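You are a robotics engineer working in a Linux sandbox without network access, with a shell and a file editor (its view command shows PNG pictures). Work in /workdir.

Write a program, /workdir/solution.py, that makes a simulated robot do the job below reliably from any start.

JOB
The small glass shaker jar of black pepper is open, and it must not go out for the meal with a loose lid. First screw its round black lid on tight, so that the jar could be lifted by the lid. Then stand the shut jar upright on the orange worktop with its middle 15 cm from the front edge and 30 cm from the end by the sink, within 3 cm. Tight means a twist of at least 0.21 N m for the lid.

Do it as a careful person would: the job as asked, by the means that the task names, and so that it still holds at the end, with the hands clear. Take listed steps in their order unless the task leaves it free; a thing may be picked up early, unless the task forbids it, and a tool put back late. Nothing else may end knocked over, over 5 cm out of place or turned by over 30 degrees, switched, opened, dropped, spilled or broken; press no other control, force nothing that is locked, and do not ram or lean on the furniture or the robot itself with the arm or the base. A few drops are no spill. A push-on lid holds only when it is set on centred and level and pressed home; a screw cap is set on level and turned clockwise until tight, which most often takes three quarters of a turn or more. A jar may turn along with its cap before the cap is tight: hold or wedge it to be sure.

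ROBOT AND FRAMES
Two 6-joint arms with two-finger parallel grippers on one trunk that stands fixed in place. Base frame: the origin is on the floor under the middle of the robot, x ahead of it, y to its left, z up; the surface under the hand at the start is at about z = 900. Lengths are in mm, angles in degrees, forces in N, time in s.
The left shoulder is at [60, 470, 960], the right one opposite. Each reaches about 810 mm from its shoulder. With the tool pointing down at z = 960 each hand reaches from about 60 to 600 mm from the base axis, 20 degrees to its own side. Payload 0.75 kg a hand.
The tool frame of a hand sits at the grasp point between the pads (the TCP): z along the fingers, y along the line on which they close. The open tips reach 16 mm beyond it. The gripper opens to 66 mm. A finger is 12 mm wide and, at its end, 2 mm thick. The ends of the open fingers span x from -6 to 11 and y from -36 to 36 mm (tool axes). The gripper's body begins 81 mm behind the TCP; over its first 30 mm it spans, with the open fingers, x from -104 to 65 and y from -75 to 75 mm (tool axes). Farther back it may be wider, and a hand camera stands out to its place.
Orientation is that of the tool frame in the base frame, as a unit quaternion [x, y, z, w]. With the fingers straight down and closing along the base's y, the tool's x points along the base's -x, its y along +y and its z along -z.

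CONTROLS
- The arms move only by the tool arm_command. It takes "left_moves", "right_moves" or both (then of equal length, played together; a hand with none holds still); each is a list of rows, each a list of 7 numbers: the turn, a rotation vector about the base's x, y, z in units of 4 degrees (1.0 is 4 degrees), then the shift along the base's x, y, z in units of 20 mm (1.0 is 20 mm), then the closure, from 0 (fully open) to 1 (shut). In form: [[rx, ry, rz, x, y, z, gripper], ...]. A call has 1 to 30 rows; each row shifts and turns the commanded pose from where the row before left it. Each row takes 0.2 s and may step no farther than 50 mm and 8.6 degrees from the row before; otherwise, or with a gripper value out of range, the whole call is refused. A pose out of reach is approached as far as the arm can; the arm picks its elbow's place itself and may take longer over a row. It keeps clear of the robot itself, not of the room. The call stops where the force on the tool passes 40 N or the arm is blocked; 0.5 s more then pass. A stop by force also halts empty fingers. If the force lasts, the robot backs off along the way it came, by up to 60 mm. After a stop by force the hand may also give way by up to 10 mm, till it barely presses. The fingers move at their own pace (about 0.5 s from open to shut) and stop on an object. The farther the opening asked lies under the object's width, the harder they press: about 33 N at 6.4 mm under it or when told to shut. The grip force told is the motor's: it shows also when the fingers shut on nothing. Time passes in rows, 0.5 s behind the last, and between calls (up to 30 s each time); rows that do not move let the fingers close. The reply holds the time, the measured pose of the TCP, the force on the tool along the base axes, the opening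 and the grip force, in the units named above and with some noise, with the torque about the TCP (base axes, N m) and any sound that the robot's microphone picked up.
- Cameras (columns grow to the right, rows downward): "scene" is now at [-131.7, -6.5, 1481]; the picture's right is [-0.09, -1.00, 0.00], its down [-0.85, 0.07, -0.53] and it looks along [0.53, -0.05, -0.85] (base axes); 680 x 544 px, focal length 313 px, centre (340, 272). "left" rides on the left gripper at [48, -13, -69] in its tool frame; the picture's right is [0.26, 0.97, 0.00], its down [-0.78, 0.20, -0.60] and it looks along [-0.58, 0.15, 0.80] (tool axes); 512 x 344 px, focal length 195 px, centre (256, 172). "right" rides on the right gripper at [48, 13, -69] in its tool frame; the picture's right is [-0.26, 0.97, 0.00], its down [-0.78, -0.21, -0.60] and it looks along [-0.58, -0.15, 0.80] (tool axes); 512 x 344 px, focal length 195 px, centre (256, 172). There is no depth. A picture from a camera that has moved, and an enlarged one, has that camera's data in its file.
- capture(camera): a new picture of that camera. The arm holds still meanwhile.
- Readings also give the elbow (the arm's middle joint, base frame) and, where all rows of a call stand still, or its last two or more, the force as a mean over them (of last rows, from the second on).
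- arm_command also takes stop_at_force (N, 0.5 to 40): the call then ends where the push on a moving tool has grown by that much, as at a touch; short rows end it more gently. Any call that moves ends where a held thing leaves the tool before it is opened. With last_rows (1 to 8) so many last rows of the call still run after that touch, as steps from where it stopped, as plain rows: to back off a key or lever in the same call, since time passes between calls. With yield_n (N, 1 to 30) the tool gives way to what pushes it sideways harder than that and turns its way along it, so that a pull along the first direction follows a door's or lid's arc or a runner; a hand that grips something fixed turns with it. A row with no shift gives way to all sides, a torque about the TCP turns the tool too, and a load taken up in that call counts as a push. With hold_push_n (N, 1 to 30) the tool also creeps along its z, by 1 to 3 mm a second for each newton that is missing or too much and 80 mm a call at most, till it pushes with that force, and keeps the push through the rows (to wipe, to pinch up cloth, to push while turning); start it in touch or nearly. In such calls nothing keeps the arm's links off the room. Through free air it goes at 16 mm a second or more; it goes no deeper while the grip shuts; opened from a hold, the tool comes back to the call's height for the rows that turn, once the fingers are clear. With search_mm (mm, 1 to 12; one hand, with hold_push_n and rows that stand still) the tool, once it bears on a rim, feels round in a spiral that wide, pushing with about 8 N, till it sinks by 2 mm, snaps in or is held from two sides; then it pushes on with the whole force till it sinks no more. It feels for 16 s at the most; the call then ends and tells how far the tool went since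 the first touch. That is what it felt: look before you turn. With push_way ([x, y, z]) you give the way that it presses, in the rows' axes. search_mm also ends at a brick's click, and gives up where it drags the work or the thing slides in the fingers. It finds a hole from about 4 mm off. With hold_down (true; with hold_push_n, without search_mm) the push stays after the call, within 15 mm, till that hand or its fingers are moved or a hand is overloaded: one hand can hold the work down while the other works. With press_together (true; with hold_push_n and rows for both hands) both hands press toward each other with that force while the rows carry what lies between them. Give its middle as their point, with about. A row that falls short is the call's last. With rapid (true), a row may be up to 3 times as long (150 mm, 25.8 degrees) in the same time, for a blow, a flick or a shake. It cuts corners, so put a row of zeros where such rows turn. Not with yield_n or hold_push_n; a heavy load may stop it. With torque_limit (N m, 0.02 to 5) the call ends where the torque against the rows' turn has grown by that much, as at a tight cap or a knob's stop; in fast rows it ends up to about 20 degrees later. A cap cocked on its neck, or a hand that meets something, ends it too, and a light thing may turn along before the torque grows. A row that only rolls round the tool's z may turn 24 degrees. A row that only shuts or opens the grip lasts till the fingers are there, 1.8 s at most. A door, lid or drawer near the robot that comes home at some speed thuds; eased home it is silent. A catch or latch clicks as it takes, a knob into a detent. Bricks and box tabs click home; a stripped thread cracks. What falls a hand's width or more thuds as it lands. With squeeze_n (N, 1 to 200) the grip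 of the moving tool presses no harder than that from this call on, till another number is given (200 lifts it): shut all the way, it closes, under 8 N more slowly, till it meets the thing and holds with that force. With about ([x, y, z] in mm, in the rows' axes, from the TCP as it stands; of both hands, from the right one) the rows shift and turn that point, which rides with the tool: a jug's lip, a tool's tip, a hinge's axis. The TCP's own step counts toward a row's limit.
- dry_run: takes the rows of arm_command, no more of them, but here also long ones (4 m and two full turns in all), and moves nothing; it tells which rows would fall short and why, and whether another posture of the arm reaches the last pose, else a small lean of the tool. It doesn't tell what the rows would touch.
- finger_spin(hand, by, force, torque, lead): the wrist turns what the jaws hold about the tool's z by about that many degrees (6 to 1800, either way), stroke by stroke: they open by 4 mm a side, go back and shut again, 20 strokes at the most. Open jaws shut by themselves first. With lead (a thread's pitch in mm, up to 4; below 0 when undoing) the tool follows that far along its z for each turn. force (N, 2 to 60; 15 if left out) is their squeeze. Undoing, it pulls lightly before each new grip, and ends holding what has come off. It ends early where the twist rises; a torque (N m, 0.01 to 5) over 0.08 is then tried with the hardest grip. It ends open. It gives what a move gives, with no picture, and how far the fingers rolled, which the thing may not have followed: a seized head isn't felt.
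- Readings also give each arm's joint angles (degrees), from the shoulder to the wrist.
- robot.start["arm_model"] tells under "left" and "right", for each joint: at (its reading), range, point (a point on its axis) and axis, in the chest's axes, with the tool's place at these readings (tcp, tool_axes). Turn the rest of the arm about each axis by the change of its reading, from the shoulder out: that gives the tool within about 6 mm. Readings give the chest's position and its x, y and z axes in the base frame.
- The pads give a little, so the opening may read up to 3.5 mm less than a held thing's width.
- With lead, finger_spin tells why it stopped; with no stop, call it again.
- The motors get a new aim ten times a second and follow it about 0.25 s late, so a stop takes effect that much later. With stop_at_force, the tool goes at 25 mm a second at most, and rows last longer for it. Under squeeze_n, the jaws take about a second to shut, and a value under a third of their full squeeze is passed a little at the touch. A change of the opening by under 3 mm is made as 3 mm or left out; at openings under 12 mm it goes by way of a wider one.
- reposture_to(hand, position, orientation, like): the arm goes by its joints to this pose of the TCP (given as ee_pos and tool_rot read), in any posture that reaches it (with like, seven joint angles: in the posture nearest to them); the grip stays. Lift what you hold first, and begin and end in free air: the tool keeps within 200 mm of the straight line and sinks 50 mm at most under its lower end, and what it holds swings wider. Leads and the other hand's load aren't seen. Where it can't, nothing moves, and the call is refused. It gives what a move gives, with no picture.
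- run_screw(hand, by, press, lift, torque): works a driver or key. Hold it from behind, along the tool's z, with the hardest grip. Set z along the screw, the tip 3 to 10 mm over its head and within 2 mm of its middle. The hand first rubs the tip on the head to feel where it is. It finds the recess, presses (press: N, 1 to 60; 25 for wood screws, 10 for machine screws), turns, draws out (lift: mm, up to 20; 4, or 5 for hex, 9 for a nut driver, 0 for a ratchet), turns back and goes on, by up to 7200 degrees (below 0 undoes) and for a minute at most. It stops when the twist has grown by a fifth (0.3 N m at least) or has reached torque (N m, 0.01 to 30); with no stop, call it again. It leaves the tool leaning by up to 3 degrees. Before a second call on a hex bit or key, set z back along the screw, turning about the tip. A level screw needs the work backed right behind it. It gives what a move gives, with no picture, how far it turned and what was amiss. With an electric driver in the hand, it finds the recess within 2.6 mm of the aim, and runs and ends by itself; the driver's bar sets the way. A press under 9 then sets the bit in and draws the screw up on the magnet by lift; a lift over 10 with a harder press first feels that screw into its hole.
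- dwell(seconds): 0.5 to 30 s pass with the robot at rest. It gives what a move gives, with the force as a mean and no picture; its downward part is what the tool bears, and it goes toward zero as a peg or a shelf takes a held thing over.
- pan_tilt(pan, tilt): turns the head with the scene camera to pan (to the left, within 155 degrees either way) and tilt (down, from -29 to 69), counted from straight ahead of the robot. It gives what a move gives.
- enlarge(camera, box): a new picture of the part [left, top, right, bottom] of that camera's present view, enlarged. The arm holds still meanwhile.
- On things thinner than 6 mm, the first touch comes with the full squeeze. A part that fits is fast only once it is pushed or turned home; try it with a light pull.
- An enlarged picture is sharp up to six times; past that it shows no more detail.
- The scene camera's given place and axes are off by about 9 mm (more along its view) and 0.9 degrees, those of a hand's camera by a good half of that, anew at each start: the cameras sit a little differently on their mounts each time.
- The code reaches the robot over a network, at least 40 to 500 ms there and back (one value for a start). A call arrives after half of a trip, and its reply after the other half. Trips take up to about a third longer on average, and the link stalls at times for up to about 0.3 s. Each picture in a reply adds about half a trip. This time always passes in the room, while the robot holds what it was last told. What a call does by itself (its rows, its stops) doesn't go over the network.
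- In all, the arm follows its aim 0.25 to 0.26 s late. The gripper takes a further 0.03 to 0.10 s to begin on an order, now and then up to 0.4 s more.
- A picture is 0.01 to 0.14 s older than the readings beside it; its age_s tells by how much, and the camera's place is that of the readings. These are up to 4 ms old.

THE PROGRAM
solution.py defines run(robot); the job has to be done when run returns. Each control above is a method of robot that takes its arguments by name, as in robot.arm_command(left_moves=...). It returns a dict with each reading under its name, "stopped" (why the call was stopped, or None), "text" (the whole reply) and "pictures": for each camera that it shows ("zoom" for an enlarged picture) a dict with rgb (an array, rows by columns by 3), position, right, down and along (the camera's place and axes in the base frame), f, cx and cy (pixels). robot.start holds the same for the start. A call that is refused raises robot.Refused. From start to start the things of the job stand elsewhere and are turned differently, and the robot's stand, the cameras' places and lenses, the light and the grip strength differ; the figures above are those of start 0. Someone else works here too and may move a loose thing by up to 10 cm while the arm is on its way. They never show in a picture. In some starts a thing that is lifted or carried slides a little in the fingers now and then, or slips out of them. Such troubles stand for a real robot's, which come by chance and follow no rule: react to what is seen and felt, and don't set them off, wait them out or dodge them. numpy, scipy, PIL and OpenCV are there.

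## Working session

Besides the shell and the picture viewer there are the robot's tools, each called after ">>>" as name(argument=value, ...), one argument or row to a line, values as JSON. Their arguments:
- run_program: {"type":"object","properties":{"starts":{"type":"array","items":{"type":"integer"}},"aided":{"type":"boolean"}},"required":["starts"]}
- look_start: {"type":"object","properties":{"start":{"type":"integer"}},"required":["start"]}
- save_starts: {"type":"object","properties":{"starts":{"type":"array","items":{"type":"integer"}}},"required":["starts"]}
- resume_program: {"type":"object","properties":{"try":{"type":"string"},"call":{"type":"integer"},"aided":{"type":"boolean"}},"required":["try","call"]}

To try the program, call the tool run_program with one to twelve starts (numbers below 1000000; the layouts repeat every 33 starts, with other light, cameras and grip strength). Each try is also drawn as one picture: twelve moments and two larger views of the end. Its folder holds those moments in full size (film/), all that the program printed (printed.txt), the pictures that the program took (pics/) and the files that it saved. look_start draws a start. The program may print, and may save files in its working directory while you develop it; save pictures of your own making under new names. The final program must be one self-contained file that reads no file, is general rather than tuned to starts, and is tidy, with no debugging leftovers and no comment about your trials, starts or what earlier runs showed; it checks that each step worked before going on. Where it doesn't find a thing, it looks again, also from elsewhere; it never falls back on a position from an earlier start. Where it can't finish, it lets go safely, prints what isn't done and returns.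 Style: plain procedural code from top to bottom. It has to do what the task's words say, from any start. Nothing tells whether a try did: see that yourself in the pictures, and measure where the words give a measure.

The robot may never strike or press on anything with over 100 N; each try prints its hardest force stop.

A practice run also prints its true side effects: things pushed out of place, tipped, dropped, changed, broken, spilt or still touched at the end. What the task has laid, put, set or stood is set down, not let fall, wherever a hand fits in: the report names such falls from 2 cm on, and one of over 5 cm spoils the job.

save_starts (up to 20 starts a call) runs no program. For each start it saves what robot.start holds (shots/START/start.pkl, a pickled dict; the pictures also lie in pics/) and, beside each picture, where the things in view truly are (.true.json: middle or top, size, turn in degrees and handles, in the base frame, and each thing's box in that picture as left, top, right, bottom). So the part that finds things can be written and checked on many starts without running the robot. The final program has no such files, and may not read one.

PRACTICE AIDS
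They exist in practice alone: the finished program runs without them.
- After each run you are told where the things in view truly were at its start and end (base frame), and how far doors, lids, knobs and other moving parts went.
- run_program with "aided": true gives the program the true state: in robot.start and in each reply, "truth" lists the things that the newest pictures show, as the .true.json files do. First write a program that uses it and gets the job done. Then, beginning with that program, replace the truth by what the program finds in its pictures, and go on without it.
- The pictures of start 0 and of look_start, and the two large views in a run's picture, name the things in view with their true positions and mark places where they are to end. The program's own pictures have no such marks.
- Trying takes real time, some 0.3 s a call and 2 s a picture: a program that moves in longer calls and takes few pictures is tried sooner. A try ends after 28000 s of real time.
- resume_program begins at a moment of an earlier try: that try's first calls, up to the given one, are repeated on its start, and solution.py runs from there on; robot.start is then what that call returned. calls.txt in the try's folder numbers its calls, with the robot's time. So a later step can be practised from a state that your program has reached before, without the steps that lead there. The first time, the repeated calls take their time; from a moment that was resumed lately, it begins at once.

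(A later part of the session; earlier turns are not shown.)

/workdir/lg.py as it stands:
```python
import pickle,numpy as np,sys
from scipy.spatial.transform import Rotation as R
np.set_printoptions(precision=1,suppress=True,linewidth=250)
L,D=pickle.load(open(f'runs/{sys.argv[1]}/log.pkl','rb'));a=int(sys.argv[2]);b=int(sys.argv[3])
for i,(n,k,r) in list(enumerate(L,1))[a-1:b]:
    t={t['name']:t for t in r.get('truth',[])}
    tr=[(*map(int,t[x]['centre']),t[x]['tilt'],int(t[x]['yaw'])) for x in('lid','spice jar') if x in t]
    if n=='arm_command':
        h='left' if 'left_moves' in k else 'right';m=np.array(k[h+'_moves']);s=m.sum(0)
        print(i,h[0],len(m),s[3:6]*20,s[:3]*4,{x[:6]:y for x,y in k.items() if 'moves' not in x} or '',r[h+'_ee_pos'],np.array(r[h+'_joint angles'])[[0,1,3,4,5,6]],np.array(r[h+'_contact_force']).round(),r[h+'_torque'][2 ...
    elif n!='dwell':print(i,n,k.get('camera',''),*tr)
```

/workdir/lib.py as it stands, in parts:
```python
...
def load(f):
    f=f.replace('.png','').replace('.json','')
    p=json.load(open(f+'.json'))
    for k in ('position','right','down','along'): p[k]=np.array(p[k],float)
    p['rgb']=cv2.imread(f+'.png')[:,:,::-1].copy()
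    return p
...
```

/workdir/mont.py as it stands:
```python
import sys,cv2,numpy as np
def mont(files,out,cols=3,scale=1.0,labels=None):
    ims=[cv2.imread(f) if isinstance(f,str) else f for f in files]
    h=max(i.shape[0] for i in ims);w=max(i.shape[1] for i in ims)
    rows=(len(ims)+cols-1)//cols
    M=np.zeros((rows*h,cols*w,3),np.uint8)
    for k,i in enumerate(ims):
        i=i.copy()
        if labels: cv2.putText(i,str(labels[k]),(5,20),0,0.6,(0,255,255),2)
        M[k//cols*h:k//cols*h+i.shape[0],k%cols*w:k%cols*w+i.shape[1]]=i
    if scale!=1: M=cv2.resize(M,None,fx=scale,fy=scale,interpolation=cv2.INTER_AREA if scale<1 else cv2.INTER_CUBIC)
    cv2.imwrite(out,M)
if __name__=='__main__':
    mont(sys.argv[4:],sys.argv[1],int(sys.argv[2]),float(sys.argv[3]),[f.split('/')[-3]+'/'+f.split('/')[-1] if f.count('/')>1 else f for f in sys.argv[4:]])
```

```bash
cd /workdir && python3 lg.py 019_start0 86 100; echo; python3 lg.py 019_start21 148 165; sed -n 60,90p runs/019_start21/notes.txt
```

```text
86 enlarge scene (427, 232, 997, 0, -84) (427, 232, 950, 0, 19)
87 l 3 [  9.6   2.5 -41. ] [ 1.2 -0.  -0.6]  [429.1, 233.6, 1040.5] [33.  15.9 72.6 -0.8 91.8 -3.3] [ 1. -2.  6.] -0.03 66.0 (427, 232, 997, 0, -84) (427, 232, 950, 0, 19) 
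88 l 1 [-4.4 -4.5  9.4] [-0.9 -1.2 -0.3]  [427.6, 230.3, 1039.9] [33.5 15.9 72.7 -0.8 91.6 -3.3] [ 8. -4.  4.] -0.04 66.0 (427, 232, 997, 0, -84) (427, 232, 950, 0, 19) 
89 l 3 [  2.    3.2 -44.1] [-0.1 -0.2  0.6]  [426.4, 230.8, 995.5] [33.5 15.9 81.1 -0.9 82.9 -2.5] [12. -7.  4.] 0.01 66.0 (427, 232, 997, 0, -84) (427, 232, 950, 0, 19) 
90 l 2 [  2.4  -0.6 -28.8] [ 0.7  1.1 -1. ]  [427.2, 230.4, 975.7] [33.5 16.5 84.2 -1.  78.9 -3. ] [ 2. -2.  5.] 0.02 66.0 (427, 232, 997, 0, -84) (427, 232, 950, 0, 19) 
91 l 3 [0. 0. 0.] [0. 0. 0.] {'squeez': 10} [427.4, 231.6, 973.0] [33.3 16.6 84.5 -0.8 78.7 -3.8] [-8.  5.  0.] -0.04 42.3 (427, 233, 998, 0, -85) (427, 232, 950, 0, 19) 
92 l 3 [0. 0. 0.] [0. 0. 0.] {'squeez': 200} [427.5, 231.7, 973.0] [33.3 16.6 84.5 -0.7 78.7 -3.8] [ 1. -2.  6.] 0.05 41.9 (427, 233, 998, 0, -85) (427, 232, 950, 0, 19) 
93 l 5 [ 0.9 -1.5 29.3] [-0.8 -1.2  0. ]  [429.9, 230.7, 991.8] [33.3 16.6 80.9 -0.9 82.4 -3.8] [-4.  3. -7.] 0.04 38.0 (433, 229, 998, 3, -92) (431, 230, 951, 3, 12) 
95 capture left (433, 229, 998, 3, -92) (431, 230, 951, 3, 12)
96 l 6 [-27.8 -52.  -12.9] [ 1.   0.9 -6.8]  [404.4, 182.7, 993.6] [40.4 17.7 78.9 -1.4 82.7 -2.7] [-9. 13.  2.] 0.01 36.6 (406, 182, 998, 1, -98) (406, 183, 950, 1, 6) 
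98 capture left (406, 181, 998, 1, -98) (406, 182, 950, 1, 6)
99 enlarge scene (406, 181, 998, 1, -98) (406, 182, 950, 1, 6)

148 l 3 [0. 0. 0.] [0. 0. 0.] {'squeez': 200} [344.7, 162.5, 1000.4] [44.6 13.1 84.6  5.6 83.8 30.2] [ 2. -0.  5.] -0.04 66.0 (345, 158, 995, 0, 12) (345, 158, 950, 0, 51) 
149 l 6 [ 2.9  0.9 72.7] [-0.7 -1.3  0.3]  [347.2, 162.8, 1061.9] [44.5 13.  72.8  5.2 95.6 31.5] [-7.  7. -9.] -0.03 66.0 (345, 158, 995, 0, 12) (345, 158, 950, 0, 51) 
150 l 1 [-2.3 -0.4 21.6] [-0.7  0.4 -1.5]  [345.4, 163.2, 1087.6] [ 44.3  13.   67.9   6.  100.   30.5] [-12.  11. -10.] 0.05 66.0 (345, 158, 995, 0, 12) (345, 158, 950, 0, 51) 
151 l 8 [-35.6 303.5  45.9] [ 4.   1.  41.4]  [315.0, 465.1, 1135.6] [ -0.9 -16.   92.5   2.6 106.8  26. ] [12. -0.  7.] 0.02 66.0 (345, 158, 995, 0, 12) (345, 157, 950, 0, 51) 
152 r 5 [ 1.  -0.6 30.3] [ 1.  -0.7 -0.1]  [342.5, 159.3, 965.1] [  56.4   44.2   73.2  113.    37.7 -125.1] [-3. -2. -9.] 0.3 39.8 (347, 157, 995, 1, 12) (346, 156, 950, 1, 51) 
154 capture right (349, 157, 995, 1, 12) (348, 156, 951, 1, 51)
155 r 4 [-5.3  1.8 15.3] [ 1.7 -0.4  0.6]  [342.1, 160.3, 974.5] [  56.5   43.8   73.   113.8   38.1 -125.7] [ 6.  8. -8.] 0.17 39.3 (346, 157, 1004, 1, 14) (346, 157, 960, 1, 54) 
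156 r 6 [ 21.9 -54.    1.7] [-0.1  0.  -4. ]  [364.6, 108.9, 985.2] [  52.2   36.4   85.   119.    40.9 -133.1] [13. 19. -8.] -0.22 39.3 (368, 105, 1015, 1, 10) (368, 105, 970, 1, 50) 
158 capture right (368, 104, 1015, 1, 10) (368, 105, 971, 1, 50)
159 r 6 [ 14.6 -49.   -4.8] [-0.   0.4 -3.5]  [379.4, 59.6, 988.6] [  48.    30.7   95.5  123.6   44.4 -138.7] [12. 16. -5.] -0.21 37.7 (383, 65, 995, 2, 8) (385, 65, 950, 2, 48) 
161 capture right (383, 65, 995, 2, 8) (385, 65, 950, 2, 48)
162 r 6 [ 19.1 -49.8  -8. ] [-0.8 -0.2 -3.6]  [396.4, 11.0, 988.5] [  43.2   26.2  103.7  125.3   47.3 -142.6] [12. 13. -4.] -0.21 37.5 (401, 16, 995, 2, 5) (402, 16, 951, 2, 44) 
164 capture right (401, 15, 995, 2, 5) (402, 16, 951, 2, 44)
165 enlarge scene (401, 15, 995, 2, 5) (402, 16, 951, 2, 44)
98    take_fix  right -> view47 ([348.3 109.6 975.7] R[-0.6 56.9 -6.7] [0.4 0.6 0.8] [ 0.1 -0.1 -0. ])
99    fit_round [view0] SHUT [347.1 164.1 900. ] (4 0 0 0) -> ([347.1 164.1 900.    0.    0.    1. ] 0.69) [0. 0. 0.] 1.000 [(349, 158, 997, 0, -67), (349, 158, 950, 0, 63)]
99    bare_share [view0] [347.1 164.1 910. ] 13 -> 0.00 
101    set_grip  right 0 -> 41.40 
102    set_grip  right 0 -> 40.90 
102    hold_jar  [347.1 164.1 900. ] -> None 
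102 >> screw_lid 
105    take_fix  left -> view156 ([ 347.3  162.1 1068.8] R[  2.6   0.1 -57.2] [ 0.4 -0.6  0.2] [-0.   0.  -0.1])
106    fit_round [view156 view0] LID [346.7 164.1 989. ] (3 2 0 0) -> ([346.6 165.1 988.2   0.    0.    1. ] 0.56) [-0.1  1.  -0.8] 1.000 [(349, 159, 998, 0, -67), (349, 159, 950, 0, 63)]
109    set_grip  left 0 -> 38.40 
110    set_grip  left 0 -> 37.70 
122    turn_lid  [0.06 0.06 0.04 0.05 0.06 0.04 0.07 0.07 0.06 0.02 0.05 0.04] -> False 
123    set_grip  left 47 -> 47.60 
124    set_grip  left 66.00 -> 65.80 
129    take_fix  left -> view143 ([ 346.1  168.8 1075. ] R[ -1.1   1.4 -57.3] [-0.1  0.3 -0.5] [ 0.1 -0.   0.1])
130    fit_round [view143 view0] LID [346.1 165.9 989. ] (3 2 0 0) -> ([346.  166.  986.3   0.    0.    1. ] 0.57) [-0.   0.1 -2.7] 1.000 [(348, 160, 996, 0, 113), (348, 160, 950, 0, 62)]
133    set_grip  left 0 -> 38.20 
134    set_grip  left 0 -> 37.70 
146    turn_lid  [0.06 0.06 0.04 0.05 0.06 0.04 0.07 0.07 0.06 0.02 0.05 0.04 0.05 0.07 0.06 0.06 0.25 0.35 0.37 0.44 0.40 0.40 0.59 0.74] -> True 
147    set_grip  left 47 -> 47.40 
148    set_grip  left 66.00 -> 66.00 
151    screw_lid  -> None 
151 >> carry_jar  right [400.1  16.6 900. ] R[ 9.8 56.  -7. ]
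154    take_fix  right -> None ([345.8 164.1 966. ] R[-0.8 56.6 -8.6] [ 2.  -0.8  0.5] [-0.1 -0.1 -0.2])
158    take_fix  right -> view52 ([366.2 113.9 986. ] R[ 2.9 56.8 -6.9] [ 0.1 -0.7  0.3] [-0.1 -0.1 -0.1])
161    take_fix  right -> view65 ([380.7  64.4 989.2] R[ 6.2 56.6 -6.2] [-0.2 -0.7  0.4] [ 0.1  0.1 -0.1])
164    take_fix  right -> view39 ([397.   15.3 989.6] R[10.  56.1 -6.2] [-0.9 -0.8  0.8] [-0.1 -0.  -0.1])
165    fit_round [view0] SHUT [397.5  18.2 924.5] (3 4 4 0) [ 0.8 -0.1] -> ([396.9  15.2 923.8  -2.7  -0.    1. ] 0.12) [-0.6 -3.  -0.7] 1.000 [(401, 15, 995, 2, 5), (402, 16, 951, 2, 44)]
165 n
    carry_jar(rig,'right',rig.goal,attitude('right',rig.goal,SIDE_PITCH,SIDE_SWING))
    ~~~~~~~~~^^^^^^^^^^^^^^^^^^^^^^^^^^^^^^^^^^^^^^^^^^^^^^^^^^^^^^^^^^^^^^^^^^^^^^^
```

View /workdir/runs/019_start0/film.png

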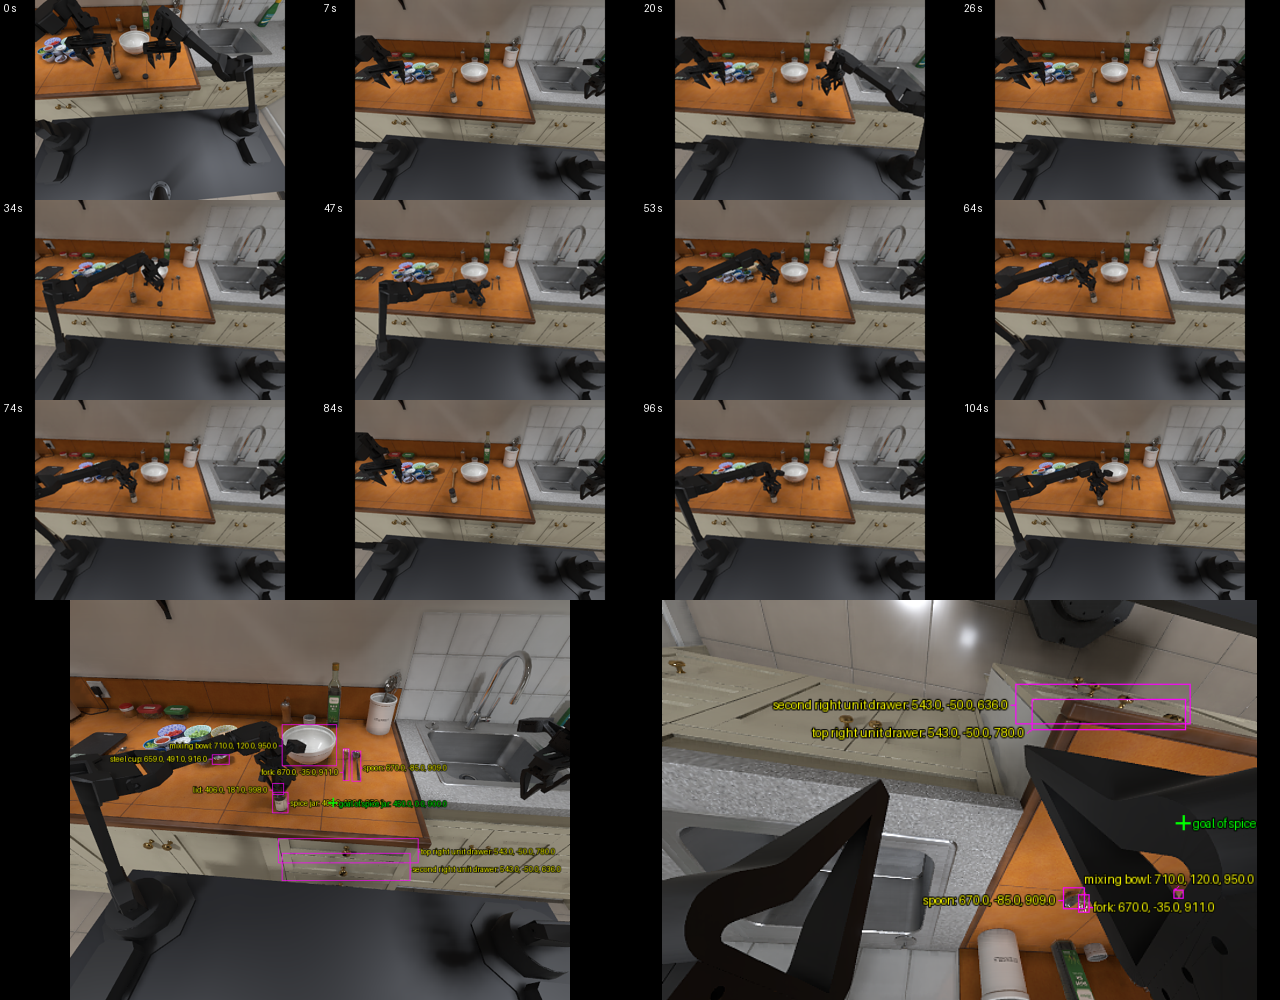

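```bash
cd /workdir && python3 lg.py 019_start21 88 103; python3 - <<'E'
import pickle,numpy as np
L,D=pickle.load(open('runs/019_start21/log.pkl','rb'))
for i,(n,k,r) in enumerate(L,1):
    if i>=100 and 'right_ee_pos' in r and (i%4==0 or i>150):print(i,n,r['clock'],r['right_ee_pos'],r['right_finger_gap'],r['right_grip_force'],r['right_contact_force'])
L,D=pickle.load(open('runs/019_start0/log.pkl','rb'))
for i,(n,k,r) in enumerate(L,1):
    if i>=88 and 'left_ee_pos' in r:print(i,n,r['clock'],r['left_ee_pos'],r['left_finger_gap'],r['left_grip_force'],r['left_contact_force'])
E
ls runs/019_start21/pics | tail -12;ls runs/019_start0/pics | tail -12
```

```text
89 capture right (349, 158, 997, 0, -67) (349, 158, 950, 0, 63)
90 enlarge scene (349, 158, 997, 0, -67) (349, 158, 950, 0, 63)
91 r 6 [ -1.2  49.2 -64.2] [38.3  1.2 -3.4]  [350.5, 57.9, 1009.6] [  48.4   27.2   96.   113.8   46.8 -131.4] [3. 3. 6.] -0.26 66.0 (349, 158, 997, 0, -67) (349, 158, 950, 0, 63) 
93 capture right (349, 158, 997, 0, -67) (349, 158, 950, 0, 63)
94 enlarge scene (349, 158, 997, 0, -67) (349, 158, 950, 0, 63)
95 r 4 [ -2.8  47.4 -28. ] [ 0.6 -0.5  0.2]  [344.5, 101.9, 975.9] [  52.3   35.9   88.3  118.3   45.1 -134.6] [-11. -16.   4.] 0.34 66.0 (349, 158, 997, 0, -67) (349, 158, 950, 0, 63) 
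96 r 1 [ 1.7  1.7 -0.1] [-0.4  0.5 -0.5]  [346.5, 103.6, 974.9] [  52.4   36.3   87.8  118.4   44.7 -134.1] [-11. -16.   3.] 0.32 66.0 (349, 158, 997, 0, -67) (349, 158, 950, 0, 63) 
98 capture right (349, 158, 997, 0, -67) (349, 158, 950, 0, 63)
99 enlarge scene (349, 158, 997, 0, -67) (349, 158, 950, 0, 63)
100 r 4 [ -1.6  51.4 -10.3] [-0.4 -0.4  0.2]  [344.8, 155.3, 964.7] [  56.1   44.1   74.4  115.7   38.7 -128.5] [-11. -19.   3.] 0.21 66.0 (349, 158, 997, 0, -67) (349, 158, 950, 0, 63) 
101 r 3 [0. 0. 0.] [0. 0. 0.] {'squeez': 10} [345.4, 156.8, 964.8] [  56.1   44.3   74.   115.6   38.7 -128.3] [-10. -15.   4.] 0.09 41.4 (349, 158, 998, 0, -67) (349, 158, 950, 0, 63) 
102 r 3 [0. 0. 0.] [0. 0. 0.] {'squeez': 200} [345.4, 156.9, 964.8] [  56.1   44.3   73.9  115.6   38.7 -128.3] [-5. -9.  4.] 0.16 40.9 (349, 158, 998, 0, -67) (349, 158, 950, 0, 63) 
103 l 11 [  37.9 -309.3  -62.6] [ 0.6  1.  67.7]  [346.2, 159.6, 1071.1] [ 46.3  11.9  72.5   2.3  94.6 141. ] [-12.  13.  -7.] -0.05 66.0 (349, 159, 998, 0, -67) (349, 159, 950, 0, 63) 
100 arm_command 124.0 [344.8, 155.3, 964.7] 66.0 0.1 [-11.2, -19.3, 3.3]
104 dwell 133.2 [345.4, 157.3, 964.8] 40.9 32.2 [-4.0, -8.0, 3.0]
108 arm_command 137.3 [345.4, 157.4, 964.6] 40.9 32.1 [-3.4, -5.8, 4.2]
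112 arm_command 144.6 [345.5, 157.6, 964.6] 40.9 31.6 [-1.9, -3.7, 3.0]
116 arm_command 149.5 [344.9, 158.2, 964.8] 40.9 32.2 [-1.5, -2.5, 2.6]
120 arm_command 154.5 [344.7, 158.4, 964.8] 40.9 31.3 [-1.0, -1.8, 2.0]
124 arm_command 160.1 [344.9, 158.4, 964.8] 40.9 31.9 [-1.2, -1.6, 1.9]
128 dwell 170.4 [344.8, 158.5, 964.8] 40.9 31.5 [-1.1, -0.8, 3.6]
132 arm_command 174.7 [344.8, 158.5, 964.8] 40.9 31.5 [-0.4, -0.4, 2.0]
136 arm_command 181.9 [344.7, 158.6, 964.8] 40.9 31.1 [0.0, 0.2, 3.2]
140 arm_command 186.9 [343.7, 158.8, 964.9] 40.7 31.1 [-0.9, 1.1, 1.5]
144 arm_command 191.9 [342.4, 159.4, 964.8] 40.0 30.0 [-1.0, 3.2, 2.3]
148 arm_command 197.7 [341.3, 160.3, 964.7] 39.8 28.3 [-0.9, 2.6, 2.9]
151 arm_command 203.3 [341.5, 160.1, 964.7] 39.8 28.5 [-0.3, 1.2, 2.8]
152 arm_command 205.1 [342.5, 159.3, 965.1] 39.8 28.2 [-2.7, -2.3, -8.6]
153 dwell 206.4 [344.5, 158.5, 965.6] 39.8 28.3 [2.1, 2.4, -7.4]
155 arm_command 213.4 [342.1, 160.3, 974.5] 39.3 27.5 [5.9, 7.9, -8.4]
156 arm_command 215.4 [364.6, 108.9, 985.2] 39.3 27.2 [13.3, 18.8, -8.3]
157 dwell 216.7 [364.8, 108.2, 985.4] 39.3 26.4 [12.3, 17.1, -6.8]
159 arm_command 219.6 [379.4, 59.6, 988.6] 37.7 21.5 [11.5, 15.8, -5.4]
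160 dwell 220.8 [379.1, 59.3, 988.6] 37.5 32.7 [10.0, 12.4, -7.1]
162 arm_command 223.7 [396.4, 11.0, 988.5] 37.5 32.3 [11.5, 13.0, -3.8]
163 dwell 224.9 [396.4, 10.2, 988.9] 37.5 32.7 [10.3, 12.7, -4.6]
88 arm_command 91.0 [427.6, 230.3, 1039.9] 66.0 0.0 [8.2, -4.0, 4.4]
89 arm_command 92.2 [426.4, 230.8, 995.5] 66.0 0.0 [12.0, -6.8, 4.1]
90 arm_command 93.2 [427.2, 230.4, 975.7] 66.0 0.0 [1.6, -2.4, 5.4]
91 arm_command 96.1 [427.4, 231.6, 973.0] 42.3 8.9 [-8.0, 4.8, 0.2]
92 arm_command 97.4 [427.5, 231.7, 973.0] 41.9 31.9 [0.9, -1.7, 6.4]
93 arm_command 99.0 [429.9, 230.7, 991.8] 38.0 19.7 [-4.2, 3.0, -6.8]
94 dwell 100.2 [429.8, 230.4, 992.1] 38.0 32.3 [-3.6, 1.2, -5.1]
96 arm_command 102.5 [404.4, 182.7, 993.6] 36.6 28.1 [-8.9, 12.7, 2.5]
97 dwell 103.7 [404.2, 182.2, 993.7] 36.6 28.4 [-5.6, 9.9, 3.9]
155_zoom.json
155_zoom.png
182_right.json
182_right.png
187_right.json
187_right.png
190_right.json
190_right.png
194_right.json
194_right.png
195_zoom.json
195_zoom.png
094_zoom.json
094_zoom.png
097_left.json
097_left.png
098_zoom.json
098_zoom.png
109_left.json
109_left.png
113_left.json
113_left.png
114_zoom.json
114_zoom.png
```

```bash
cd /workdir && ls runs/019_start21/pics | grep png | tr '\n' ' '; python3 mont.py v/a.png 3 0.9 runs/019_start21/pics/{182_right,187_right,190_right,195_zoom,155_zoom}.png runs/019_start0/pics/{114_zoom,113_left,109_left,098_zoom}.png
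```

```text
000_left.png 000_right.png 000_scene.png 006_scene.png 007_zoom.png 008_zoom.png 009_zoom.png 010_zoom.png 011_zoom.png 012_zoom.png 013_zoom.png 017_left.png 022_right.png 025_scene.png 026_zoom.png 027_scene.png 028_zoom.png 029_zoom.png 030_scene.png 031_zoom.png 034_left.png 038_left.png 039_zoom.png 041_zoom.png 044_left.png 045_zoom.png 047_zoom.png 063_left.png 064_zoom.png 071_left.png 072_zoom.png 097_scene.png 098_zoom.png 099_zoom.png 103_right.png 106_right.png 107_zoom.png 111_right.png 112_zoom.png 117_right.png 118_zoom.png 125_left.png 126_zoom.png 154_left.png 155_zoom.png 182_right.png 187_right.png 190_right.png 194_right.png 195_zoom.png 
```

View /workdir/v/a.png

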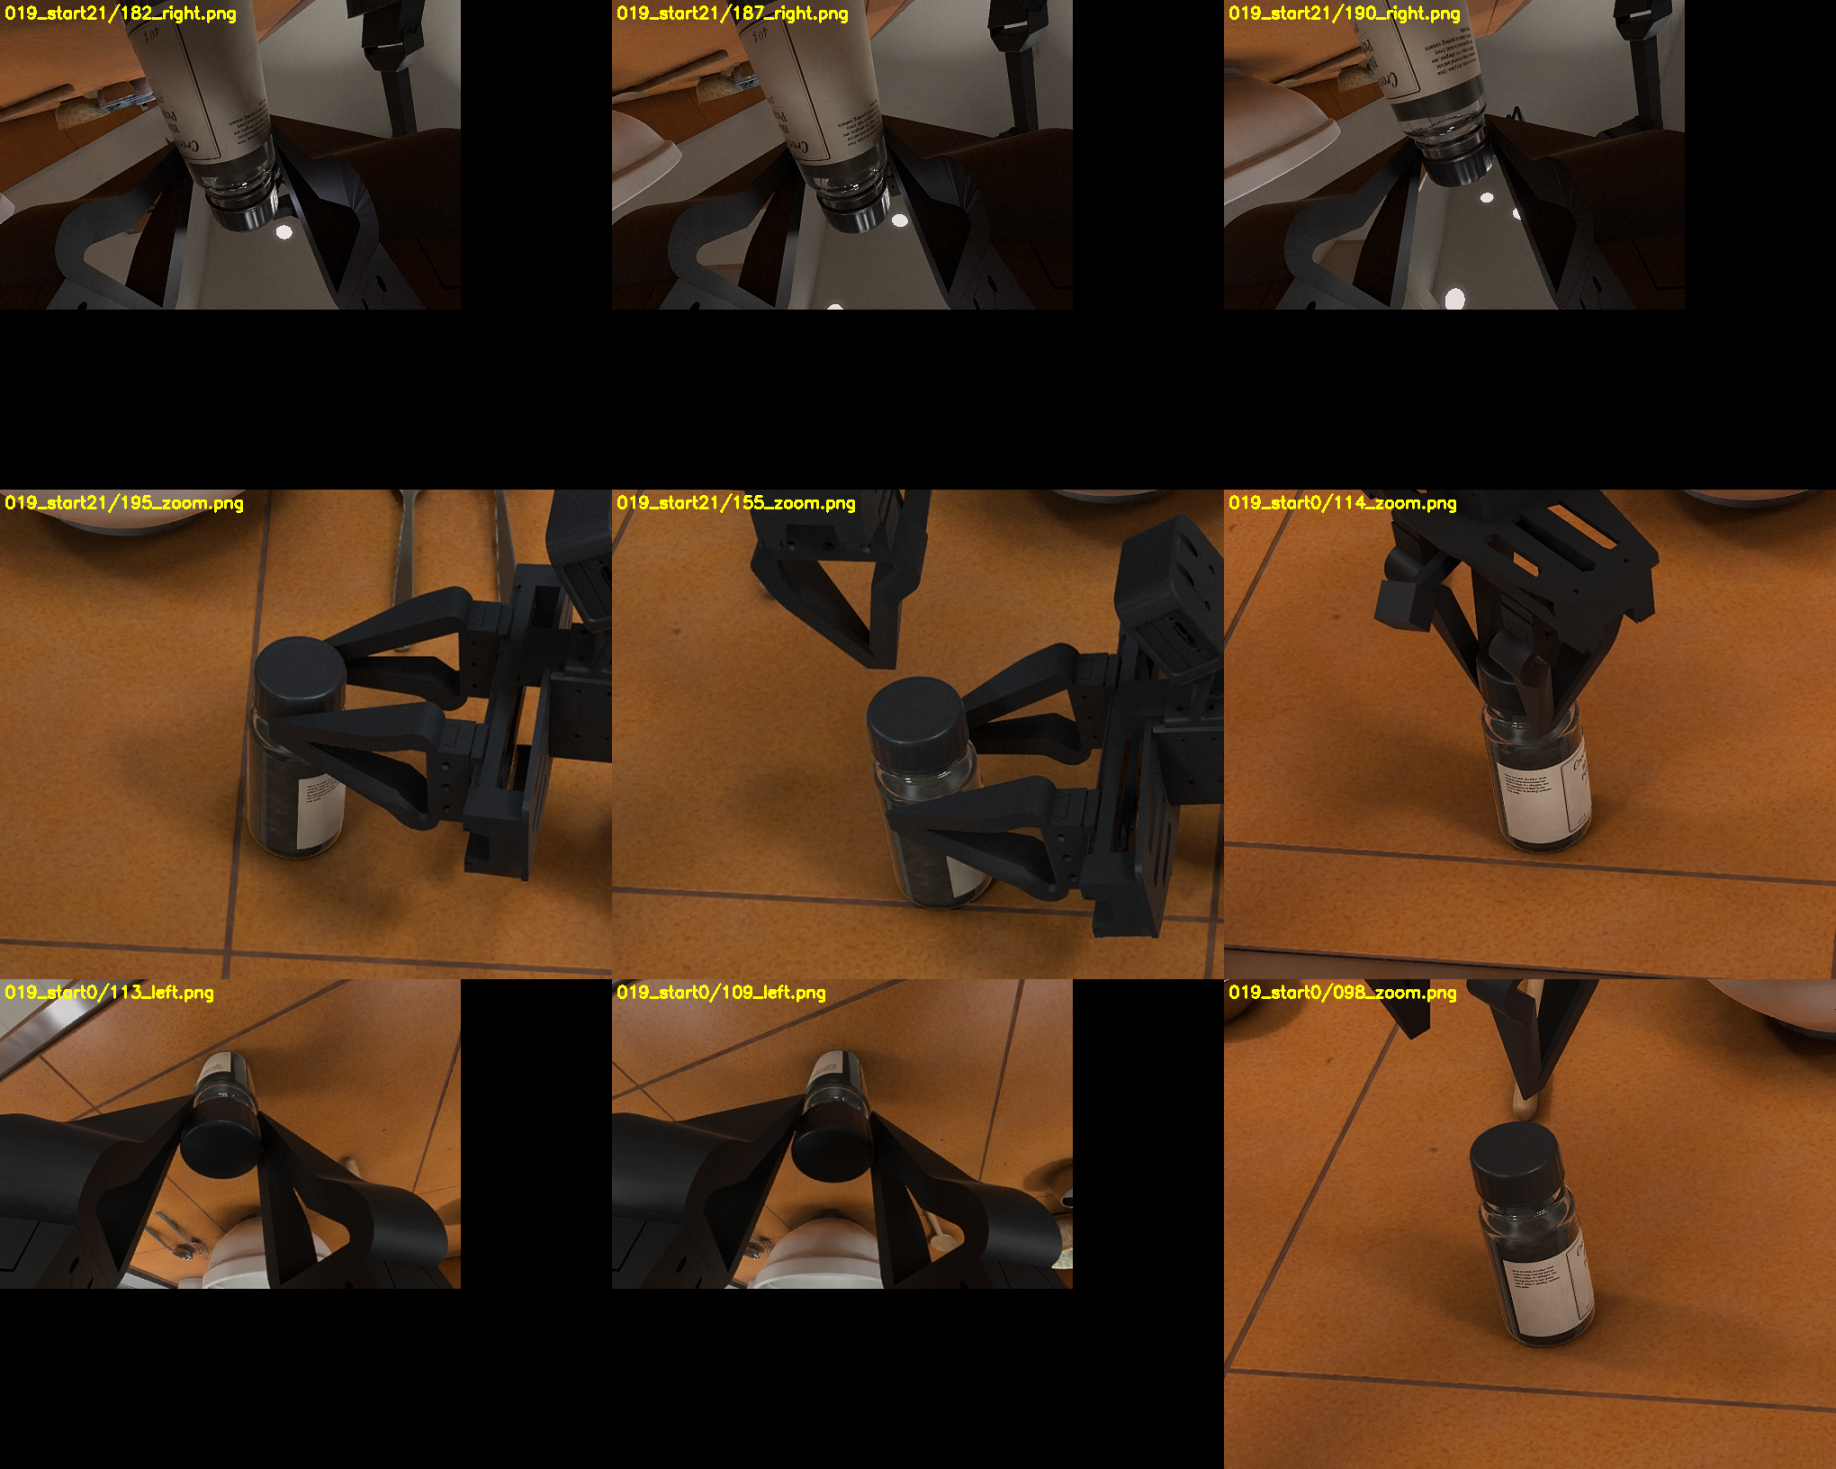

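```bash
cd /workdir && sed -n 76,86p runs/019_start30/calls.txt | cut -c1-250; cat > solution.py <<'E'
import numpy as np
def show(tag,r):
    t={t['name']:t for t in r.get('truth',[])}
    print(tag,r['clock'],r['left_ee_pos'],r['left_finger_gap'],r['left_grip_force'],r['left_contact_force'],[(t[x]['centre'],t[x]['tilt'],t[x]['yaw']) for x in('lid','spice jar') if x in t],[l for l in r['text'].split('\n') if not l.startswith(('left_','right_','chest','head','clock','left joints','right joints','taken'))])
def run(robot):
    show('s',robot.start)
    show('d',robot.arm_command(left_moves=[[0,0,0,0,0,0,1]]*5))
    robot.enlarge(camera='scene',box=[280,200,393,290])
    for g in (34,38,41,44,47):
        show(g,robot.arm_command(left_moves=[[0,0,0,0,0,0,1-g/66]]))
    robot.enlarge(camera='scene',box=[280,200,393,290])
E
```

```text
76 71.5 s arm_command
77 72.3 s arm_command
78 73.1 s arm_command
79 73.9 s arm_command
80 74.7 s arm_command
81 75.4 s arm_command
82 77.2 s arm_command
83 79.4 s arm_command
84 81.4 s arm_command
85 84.4 s arm_command
86 84.4 s capture
```

>>> resume_program(
  try="019_start30",
  call=81,
  aided=true,
)

```text
start 30: the program ran to its end; ended at 85 s after 8 calls; force stops 0; side effects: none; picture: runs/020_start30/film.png
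truly, at the start (base frame, mm): spice jar middle [357.0, 71.0, 950.0], turned -38.0 degrees; right end of the worktop top [660.0, -170.0, 900.0], turned -90.0 degrees; lid middle [330.0, -112.0, 909.0], turned -90.0 degrees; top right unit drawer middle [493.0, -250.0, 780.0], slid to 0.0 (shut 0.0, open 475.0); fork middle [620.0, -235.0, 911.0], turned -2.0 degrees; spoon middle [620.0, -285.0, 909.0], turned 3.0 degrees; mixing bowl middle [660.0, -80.0, 950.0], turned -90.0 degrees; steel cup middle [609.0, 291.0, 916.0], turned -90.0 degrees; wooden spoon middle [665.0, 105.0, 908.0], turned 10.0 degrees
truly, at the end (base frame, mm): spice jar middle [353.0, 68.0, 950.0], turned -37.0 degrees; right end of the worktop top [660.0, -170.0, 900.0], turned -90.0 degrees; lid middle [353.0, 68.0, 997.0], turned -79.0 degrees; mixing bowl middle [660.0, -80.0, 950.0], turned -90.0 degrees; wooden spoon middle [665.0, 105.0, 908.0], turned 10.0 degrees; steel cup middle [609.0, 291.0, 916.0], turned -90.0 degrees; olive bowl middle [590.0, 360.0, 920.0], turned -90.0 degrees; olive middle [589.0, 378.0, 926.0], turned -11.0 degrees; olive middle [611.0, 358.0, 926.0], turned -93.0 degrees; mint bowl middle [663.0, 337.0, 920.0], turned -90.0 degrees; top right unit drawer middle [493.0, -250.0, 780.0], slid to 0.0 (shut 0.0, open 475.0); fork middle [620.0, -235.0, 911.0], turned -2.0 degrees; spoon middle [620.0, -285.0, 909.0], turned 3.0 degrees
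truly, parts that move: top right unit drawer slides from 0 (shut) to 475 (open) mm: 0 at the start, 0 to 0 on the way, 0 at the end; second right unit drawer slides from 0 (shut) to 475 (open) mm: 0 at the start, 0 to 0 on the way, 0 at the end
s 75.4 [354.2, 69.2, 1011.5] 37.6 25.7 [-4.4, 6.5, -1.5] [([357.0, 70.0, 1000.0], 3, -79.0), ([357.0, 71.0, 950.0], 0, -38.0)] []
d 77.0 [353.9, 68.9, 1010.9] 37.6 26.2 [-6.1, 7.3, -2.8] [([356.0, 70.0, 1000.0], 4, -79.0), ([357.0, 71.0, 950.0], 0, -38.0)] []
34 78.3 [353.9, 68.7, 1011.0] 37.8 16.9 [5.4, -6.9, 4.8] [([356.0, 70.0, 1000.0], 3, -79.0), ([355.0, 69.0, 950.0], 2, -37.0)] []
38 80.1 [353.7, 68.7, 1010.8] 38.6 2.7 [2.3, -2.7, 2.9] [([356.0, 70.0, 998.0], 2, -79.0), ([355.0, 69.0, 951.0], 2, -37.0)] []
41 81.8 [353.3, 68.9, 1010.6] 41.8 0.0 [-4.2, 5.9, -4.2] [([354.0, 69.0, 998.0], 1, -79.0), ([354.0, 69.0, 950.0], 1, -37.0)] []
44 83.5 [353.3, 68.8, 1010.8] 44.7 0.0 [-2.8, 2.1, -2.1] [([353.0, 68.0, 997.0], 0, -79.0), ([353.0, 68.0, 950.0], 0, -37.0)] []
47 85.2 [353.2, 68.8, 1010.9] 47.7 0.0 [-5.2, 5.0, -3.0] [([353.0, 68.0, 997.0], 0, -79.0), ([353.0, 68.0, 950.0], 0, -37.0)] []
```

```bash
cd /workdir && python3 - <<'E'
import re
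s=open('solution.py').read()
s=s[:s.index('def run')]+'''def run(robot):
    show('s',robot.start)
    show('d',robot.arm_command(left_moves=[[0,0,0,0,0,0,1-47/66]]*3,squeeze_n=200))
    show('d',robot.dwell(seconds=0.5))
'''
open('solution.py','w').write(s)
E
```

```text
(no output)
```

>>> resume_program(
  try="019_start30",
  call=81,
  aided=true,
)

```text
start 30: the program ran to its end; ended at 78 s after 2 calls; force stops 0; side effects: spice jar tipped; picture: runs/021_start30/film.png
truly, at the start (base frame, mm): spice jar middle [357.0, 71.0, 950.0], turned -38.0 degrees; right end of the worktop top [660.0, -170.0, 900.0], turned -90.0 degrees; lid middle [330.0, -112.0, 909.0], turned -90.0 degrees; top right unit drawer middle [493.0, -250.0, 780.0], slid to 0.0 (shut 0.0, open 475.0); fork middle [620.0, -235.0, 911.0], turned -2.0 degrees; spoon middle [620.0, -285.0, 909.0], turned 3.0 degrees; mixing bowl middle [660.0, -80.0, 950.0], turned -90.0 degrees; steel cup middle [609.0, 291.0, 916.0], turned -90.0 degrees; wooden spoon middle [665.0, 105.0, 908.0], turned 10.0 degrees
truly, at the end (base frame, mm): spice jar middle [357.0, -44.0, 921.0], turned -126.0 degrees; right end of the worktop top [660.0, -170.0, 900.0], turned -90.0 degrees; lid middle [317.0, -15.0, 921.0], turned 54.0 degrees; mixing bowl middle [660.0, -80.0, 950.0], turned -90.0 degrees; wooden spoon middle [665.0, 105.0, 908.0], turned 10.0 degrees; steel cup middle [609.0, 291.0, 916.0], turned -90.0 degrees; mint bowl middle [663.0, 337.0, 920.0], turned -90.0 degrees; top right unit drawer middle [493.0, -250.0, 780.0], slid to 0.0 (shut 0.0, open 475.0); fork middle [620.0, -235.0, 911.0], turned -2.0 degrees; spoon middle [620.0, -285.0, 909.0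], turned 3.0 degrees
truly, parts that move: top right unit drawer slides from 0 (shut) to 475 (open) mm: 0 at the start, 0 to 0 on the way, 0 at the end
s 75.4 [354.2, 69.2, 1011.5] 37.6 25.7 [-4.4, 6.5, -1.5] [([357.0, 70.0, 1000.0], 3, -79.0), ([357.0, 71.0, 950.0], 0, -38.0)] []
d 77.2 [353.7, 68.4, 1011.0] 47.5 0.0 [4.3, -7.1, 3.7] [([336.0, 11.0, 921.0], 90, -126.0), ([376.0, -18.0, 921.0], 90, -126.0)] []
d 78.3 [353.7, 68.5, 1010.8] 47.5 0.2 [4.2, -6.3, 3.7] [([318.0, -13.0, 920.0], 90, 53.0), ([358.0, -42.0, 921.0], 90, -125.0)] []
```

```bash
cd /workdir && ls runs/021_start30/film runs/021_start30; cat runs/021_start30/calls.txt | tail -3
```

```text
runs/021_start30:
calls.txt
film
film.png
printed.txt
solution.py

runs/021_start30/film:
00_75s.png
01_75s.png
02_75s.png
03_75s.png
04_75s.png
05_75s.png
06_78s.png
07_78s.png
08_78s.png
09_78s.png
10_78s.png
11_78s.png
81 75.4 s arm_command
82 77.2 s arm_command
83 78.3 s dwell
```

View /workdir/runs/021_start30/film.png

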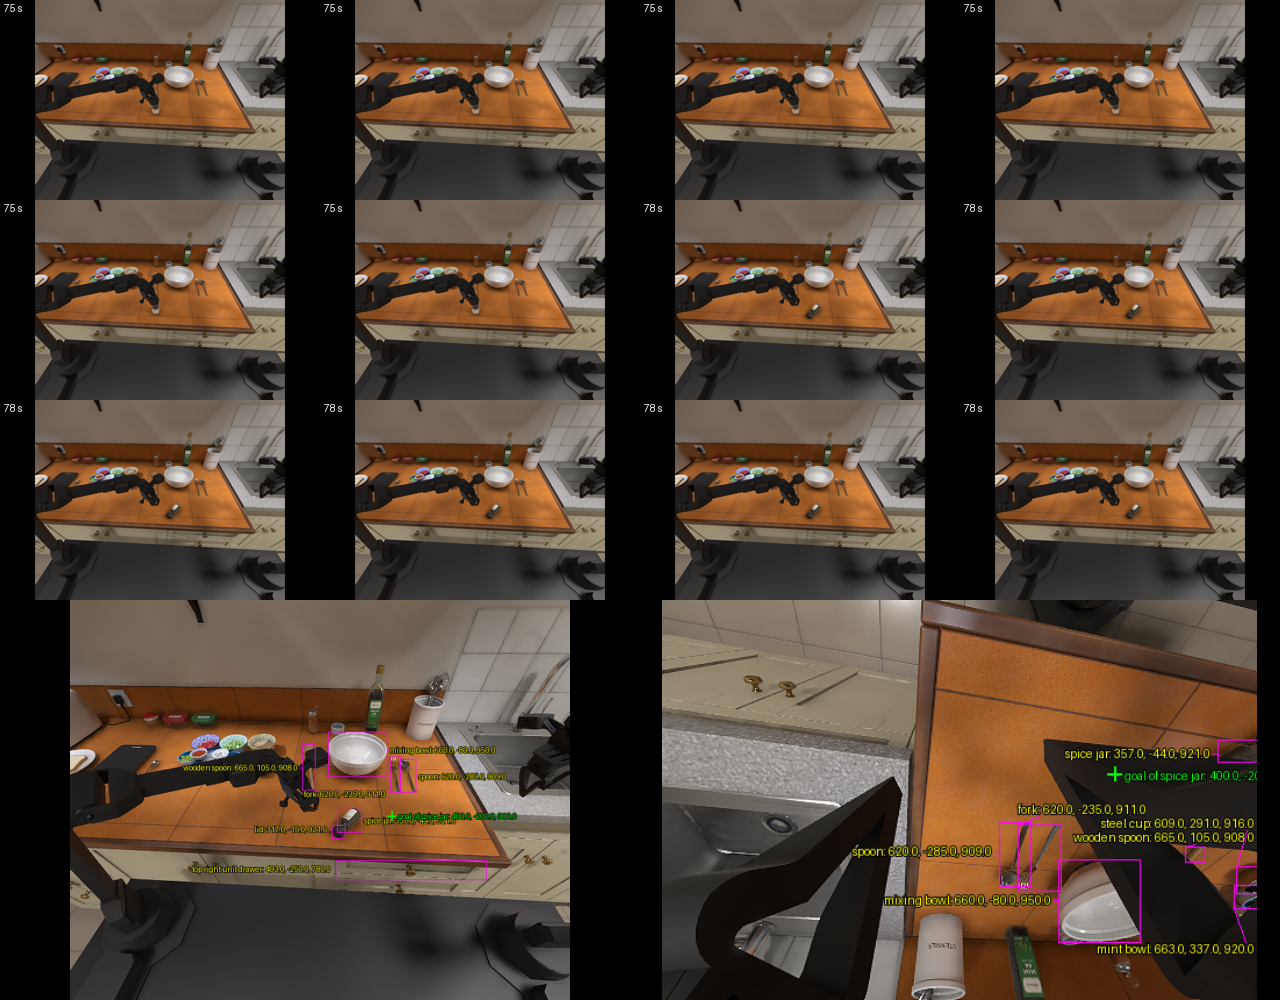

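>>> resume_program(
  try="019_start30",
  call=78,
  aided=true,
)

```text
start 30: the program ran to its end; ended at 76 s after 2 calls; force stops 0; side effects: none; picture: runs/022_start30/film.png
truly, at the start (base frame, mm): spice jar middle [357.0, 71.0, 950.0], turned -38.0 degrees; right end of the worktop top [660.0, -170.0, 900.0], turned -90.0 degrees; lid middle [330.0, -112.0, 909.0], turned -90.0 degrees; top right unit drawer middle [493.0, -250.0, 780.0], slid to 0.0 (shut 0.0, open 475.0); fork middle [620.0, -235.0, 911.0], turned -2.0 degrees; spoon middle [620.0, -285.0, 909.0], turned 3.0 degrees; mixing bowl middle [660.0, -80.0, 950.0], turned -90.0 degrees; steel cup middle [609.0, 291.0, 916.0], turned -90.0 degrees; wooden spoon middle [665.0, 105.0, 908.0], turned 10.0 degrees
truly, at the end (base frame, mm): spice jar middle [357.0, 71.0, 950.0], turned -38.0 degrees; right end of the worktop top [660.0, -170.0, 900.0], turned -90.0 degrees; lid middle [357.0, 71.0, 997.0], turned -79.0 degrees; mixing bowl middle [660.0, -80.0, 950.0], turned -90.0 degrees; wooden spoon middle [665.0, 105.0, 908.0], turned 10.0 degrees; steel cup middle [609.0, 291.0, 916.0], turned -90.0 degrees; olive bowl middle [590.0, 360.0, 920.0], turned -90.0 degrees; olive middle [589.0, 378.0, 926.0], turned -11.0 degrees; olive middle [611.0, 358.0, 926.0], turned -93.0 degrees; mint bowl middle [663.0, 337.0, 920.0], turned -90.0 degrees; top right unit drawer middle [493.0, -250.0, 780.0], slid to 0.0 (shut 0.0, open 475.0); spoon middle [620.0, -285.0, 909.0], turned 3.0 degrees; fork middle [620.0, -235.0, 911.0], turned -2.0 degrees
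truly, parts that move: top right unit drawer slides from 0 (shut) to 475 (open) mm: 0 at the start, 0 to 0 on the way, 0 at the end; second right unit drawer slides from 0 (shut) to 475 (open) mm: 0 at the start, 0 to 0 on the way, 0 at the end
s 73.1 [352.6, 70.6, 1015.6] 37.6 25.7 [-6.6, 9.9, -4.8] [([355.0, 71.0, 1004.0], 3, -79.0), ([356.0, 71.0, 950.0], 1, -38.0)] []
d 75.3 [352.3, 70.9, 1015.2] 47.5 0.1 [-4.8, 5.2, -3.9] [([357.0, 71.0, 997.0], 0, -79.0), ([357.0, 71.0, 950.0], 0, -38.0)] []
d 76.4 [352.4, 70.8, 1015.3] 47.5 0.1 [-4.0, 4.7, -4.0] [([357.0, 71.0, 997.0], 0, -79.0), ([357.0, 71.0, 950.0], 0, -38.0)] []
```

>>> resume_program(
  try="019_start30",
  call=80,
  aided=true,
)

```text
start 30: the program ran to its end; ended at 77 s after 2 calls; force stops 0; side effects: none; picture: runs/023_start30/film.png
truly, at the start (base frame, mm): spice jar middle [357.0, 71.0, 950.0], turned -38.0 degrees; right end of the worktop top [660.0, -170.0, 900.0], turned -90.0 degrees; lid middle [330.0, -112.0, 909.0], turned -90.0 degrees; top right unit drawer middle [493.0, -250.0, 780.0], slid to 0.0 (shut 0.0, open 475.0); fork middle [620.0, -235.0, 911.0], turned -2.0 degrees; spoon middle [620.0, -285.0, 909.0], turned 3.0 degrees; mixing bowl middle [660.0, -80.0, 950.0], turned -90.0 degrees; steel cup middle [609.0, 291.0, 916.0], turned -90.0 degrees; wooden spoon middle [665.0, 105.0, 908.0], turned 10.0 degrees
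truly, at the end (base frame, mm): spice jar middle [357.0, 71.0, 950.0], turned -38.0 degrees; right end of the worktop top [660.0, -170.0, 900.0], turned -90.0 degrees; lid middle [357.0, 71.0, 997.0], turned -79.0 degrees; mixing bowl middle [660.0, -80.0, 950.0], turned -90.0 degrees; wooden spoon middle [665.0, 105.0, 908.0], turned 10.0 degrees; steel cup middle [609.0, 291.0, 916.0], turned -90.0 degrees; mint bowl middle [663.0, 337.0, 920.0], turned -90.0 degrees; top right unit drawer middle [493.0, -250.0, 780.0], slid to 0.0 (shut 0.0, open 475.0); fork middle [620.0, -235.0, 911.0], turned -2.0 degrees; spoon middle [620.0, -285.0, 909.0], turned 3.0 degrees
truly, parts that move: top right unit drawer slides from 0 (shut) to 475 (open) mm: 0 at the start, 0 to 0 on the way, 0 at the end
s 74.7 [353.8, 69.1, 1013.1] 37.6 25.7 [-3.8, 4.4, 1.2] [([356.0, 70.0, 1002.0], 3, -79.0), ([357.0, 71.0, 950.0], 0, -38.0)] []
d 76.0 [354.2, 68.5, 1012.4] 47.5 0.0 [-4.6, 4.7, 1.0] [([357.0, 71.0, 997.0], 0, -79.0), ([357.0, 71.0, 950.0], 0, -38.0)] []
d 77.1 [354.3, 68.4, 1012.3] 47.5 0.2 [-2.0, 2.7, 2.3] [([357.0, 71.0, 997.0], 0, -79.0), ([357.0, 71.0, 950.0], 0, -38.0)] []
```

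```bash
cd /workdir && python3 - <<'E'
s=open('solution.py').read()
s=s[:s.index('def run')]+'''def run(robot):
    show('s',robot.start)
    for i in range(6):show('d',robot.arm_command(left_moves=[[0,0,0,0,0,-0.06,1]]))
    show('r',robot.arm_command(left_moves=[[0,0,0,0,0,0,1-47/66]]*3,squeeze_n=200))
    show('d',robot.dwell(seconds=0.5))
'''
open('solution.py','w').write(s)
E
```

```text
(no output)
```

>>> resume_program(
  try="019_start30",
  call=81,
  aided=true,
)

```text
start 30: the program ran to its end; ended at 83 s after 8 calls; force stops 0; side effects: none; picture: runs/024_start30/film.png
truly, at the start (base frame, mm): spice jar middle [357.0, 71.0, 950.0], turned -38.0 degrees; right end of the worktop top [660.0, -170.0, 900.0], turned -90.0 degrees; lid middle [330.0, -112.0, 909.0], turned -90.0 degrees; top right unit drawer middle [493.0, -250.0, 780.0], slid to 0.0 (shut 0.0, open 475.0); fork middle [620.0, -235.0, 911.0], turned -2.0 degrees; spoon middle [620.0, -285.0, 909.0], turned 3.0 degrees; mixing bowl middle [660.0, -80.0, 950.0], turned -90.0 degrees; steel cup middle [609.0, 291.0, 916.0], turned -90.0 degrees; wooden spoon middle [665.0, 105.0, 908.0], turned 10.0 degrees
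truly, at the end (base frame, mm): spice jar middle [353.0, 72.0, 950.0], turned -39.0 degrees; right end of the worktop top [660.0, -170.0, 900.0], turned -90.0 degrees; lid middle [353.0, 72.0, 997.0], turned -79.0 degrees; mixing bowl middle [660.0, -80.0, 950.0], turned -90.0 degrees; wooden spoon middle [665.0, 105.0, 908.0], turned 10.0 degrees; steel cup middle [609.0, 291.0, 916.0], turned -90.0 degrees; mint bowl middle [663.0, 337.0, 920.0], turned -90.0 degrees; top right unit drawer middle [493.0, -250.0, 780.0], slid to 0.0 (shut 0.0, open 475.0); fork middle [620.0, -235.0, 911.0], turned -2.0 degrees; spoon middle [620.0, -285.0, 909.0], turned 3.0 degrees
truly, parts that move: top right unit drawer slides from 0 (shut) to 475 (open) mm: 0 at the start, 0 to 0 on the way, 0 at the end
s 75.4 [354.2, 69.2, 1011.5] 37.6 25.7 [-4.4, 6.5, -1.5] [([357.0, 70.0, 1000.0], 3, -79.0), ([357.0, 71.0, 950.0], 0, -38.0)] []
d 76.2 [353.7, 68.9, 1010.8] 37.6 26.2 [-3.1, 2.1, 1.6] [([356.0, 70.0, 1000.0], 4, -79.0), ([357.0, 71.0, 950.0], 0, -38.0)] []
d 77.0 [353.7, 68.7, 1010.2] 37.6 26.2 [-7.3, 8.3, -0.9] [([356.0, 70.0, 999.0], 4, -79.0), ([354.0, 69.0, 950.0], 2, -38.0)] []
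d 77.8 [353.8, 68.4, 1010.1] 37.6 25.8 [2.0, -3.4, 7.1] [([356.0, 69.0, 999.0], 4, -79.0), ([354.0, 69.0, 950.0], 2, -39.0)] []
d 78.5 [353.8, 68.2, 1009.4] 37.6 26.2 [0.6, -2.9, 8.9] [([356.0, 69.0, 998.0], 3, -79.0), ([354.0, 71.0, 951.0], 3, -39.0)] []
d 79.3 [354.1, 67.9, 1009.4] 37.6 26.0 [4.2, -5.3, 12.1] [([356.0, 69.0, 998.0], 3, -79.0), ([354.0, 71.0, 951.0], 3, -39.0)] []
d 80.1 [354.5, 67.5, 1009.5] 37.6 26.1 [1.6, -4.4, 12.2] [([357.0, 69.0, 998.0], 3, -79.0), ([355.0, 70.0, 951.0], 3, -39.0)] []
r 82.3 [353.9, 68.0, 1009.4] 47.7 0.1 [-4.5, 6.6, -4.5] [([353.0, 72.0, 997.0], 0, -79.0), ([353.0, 72.0, 950.0], 0, -39.0)] []
d 83.4 [354.0, 67.9, 1009.6] 47.7 0.1 [-5.5, 6.6, -4.1] [([353.0, 72.0, 997.0], 0, -79.0), ([353.0, 72.0, 950.0], 0, -39.0)] []
```

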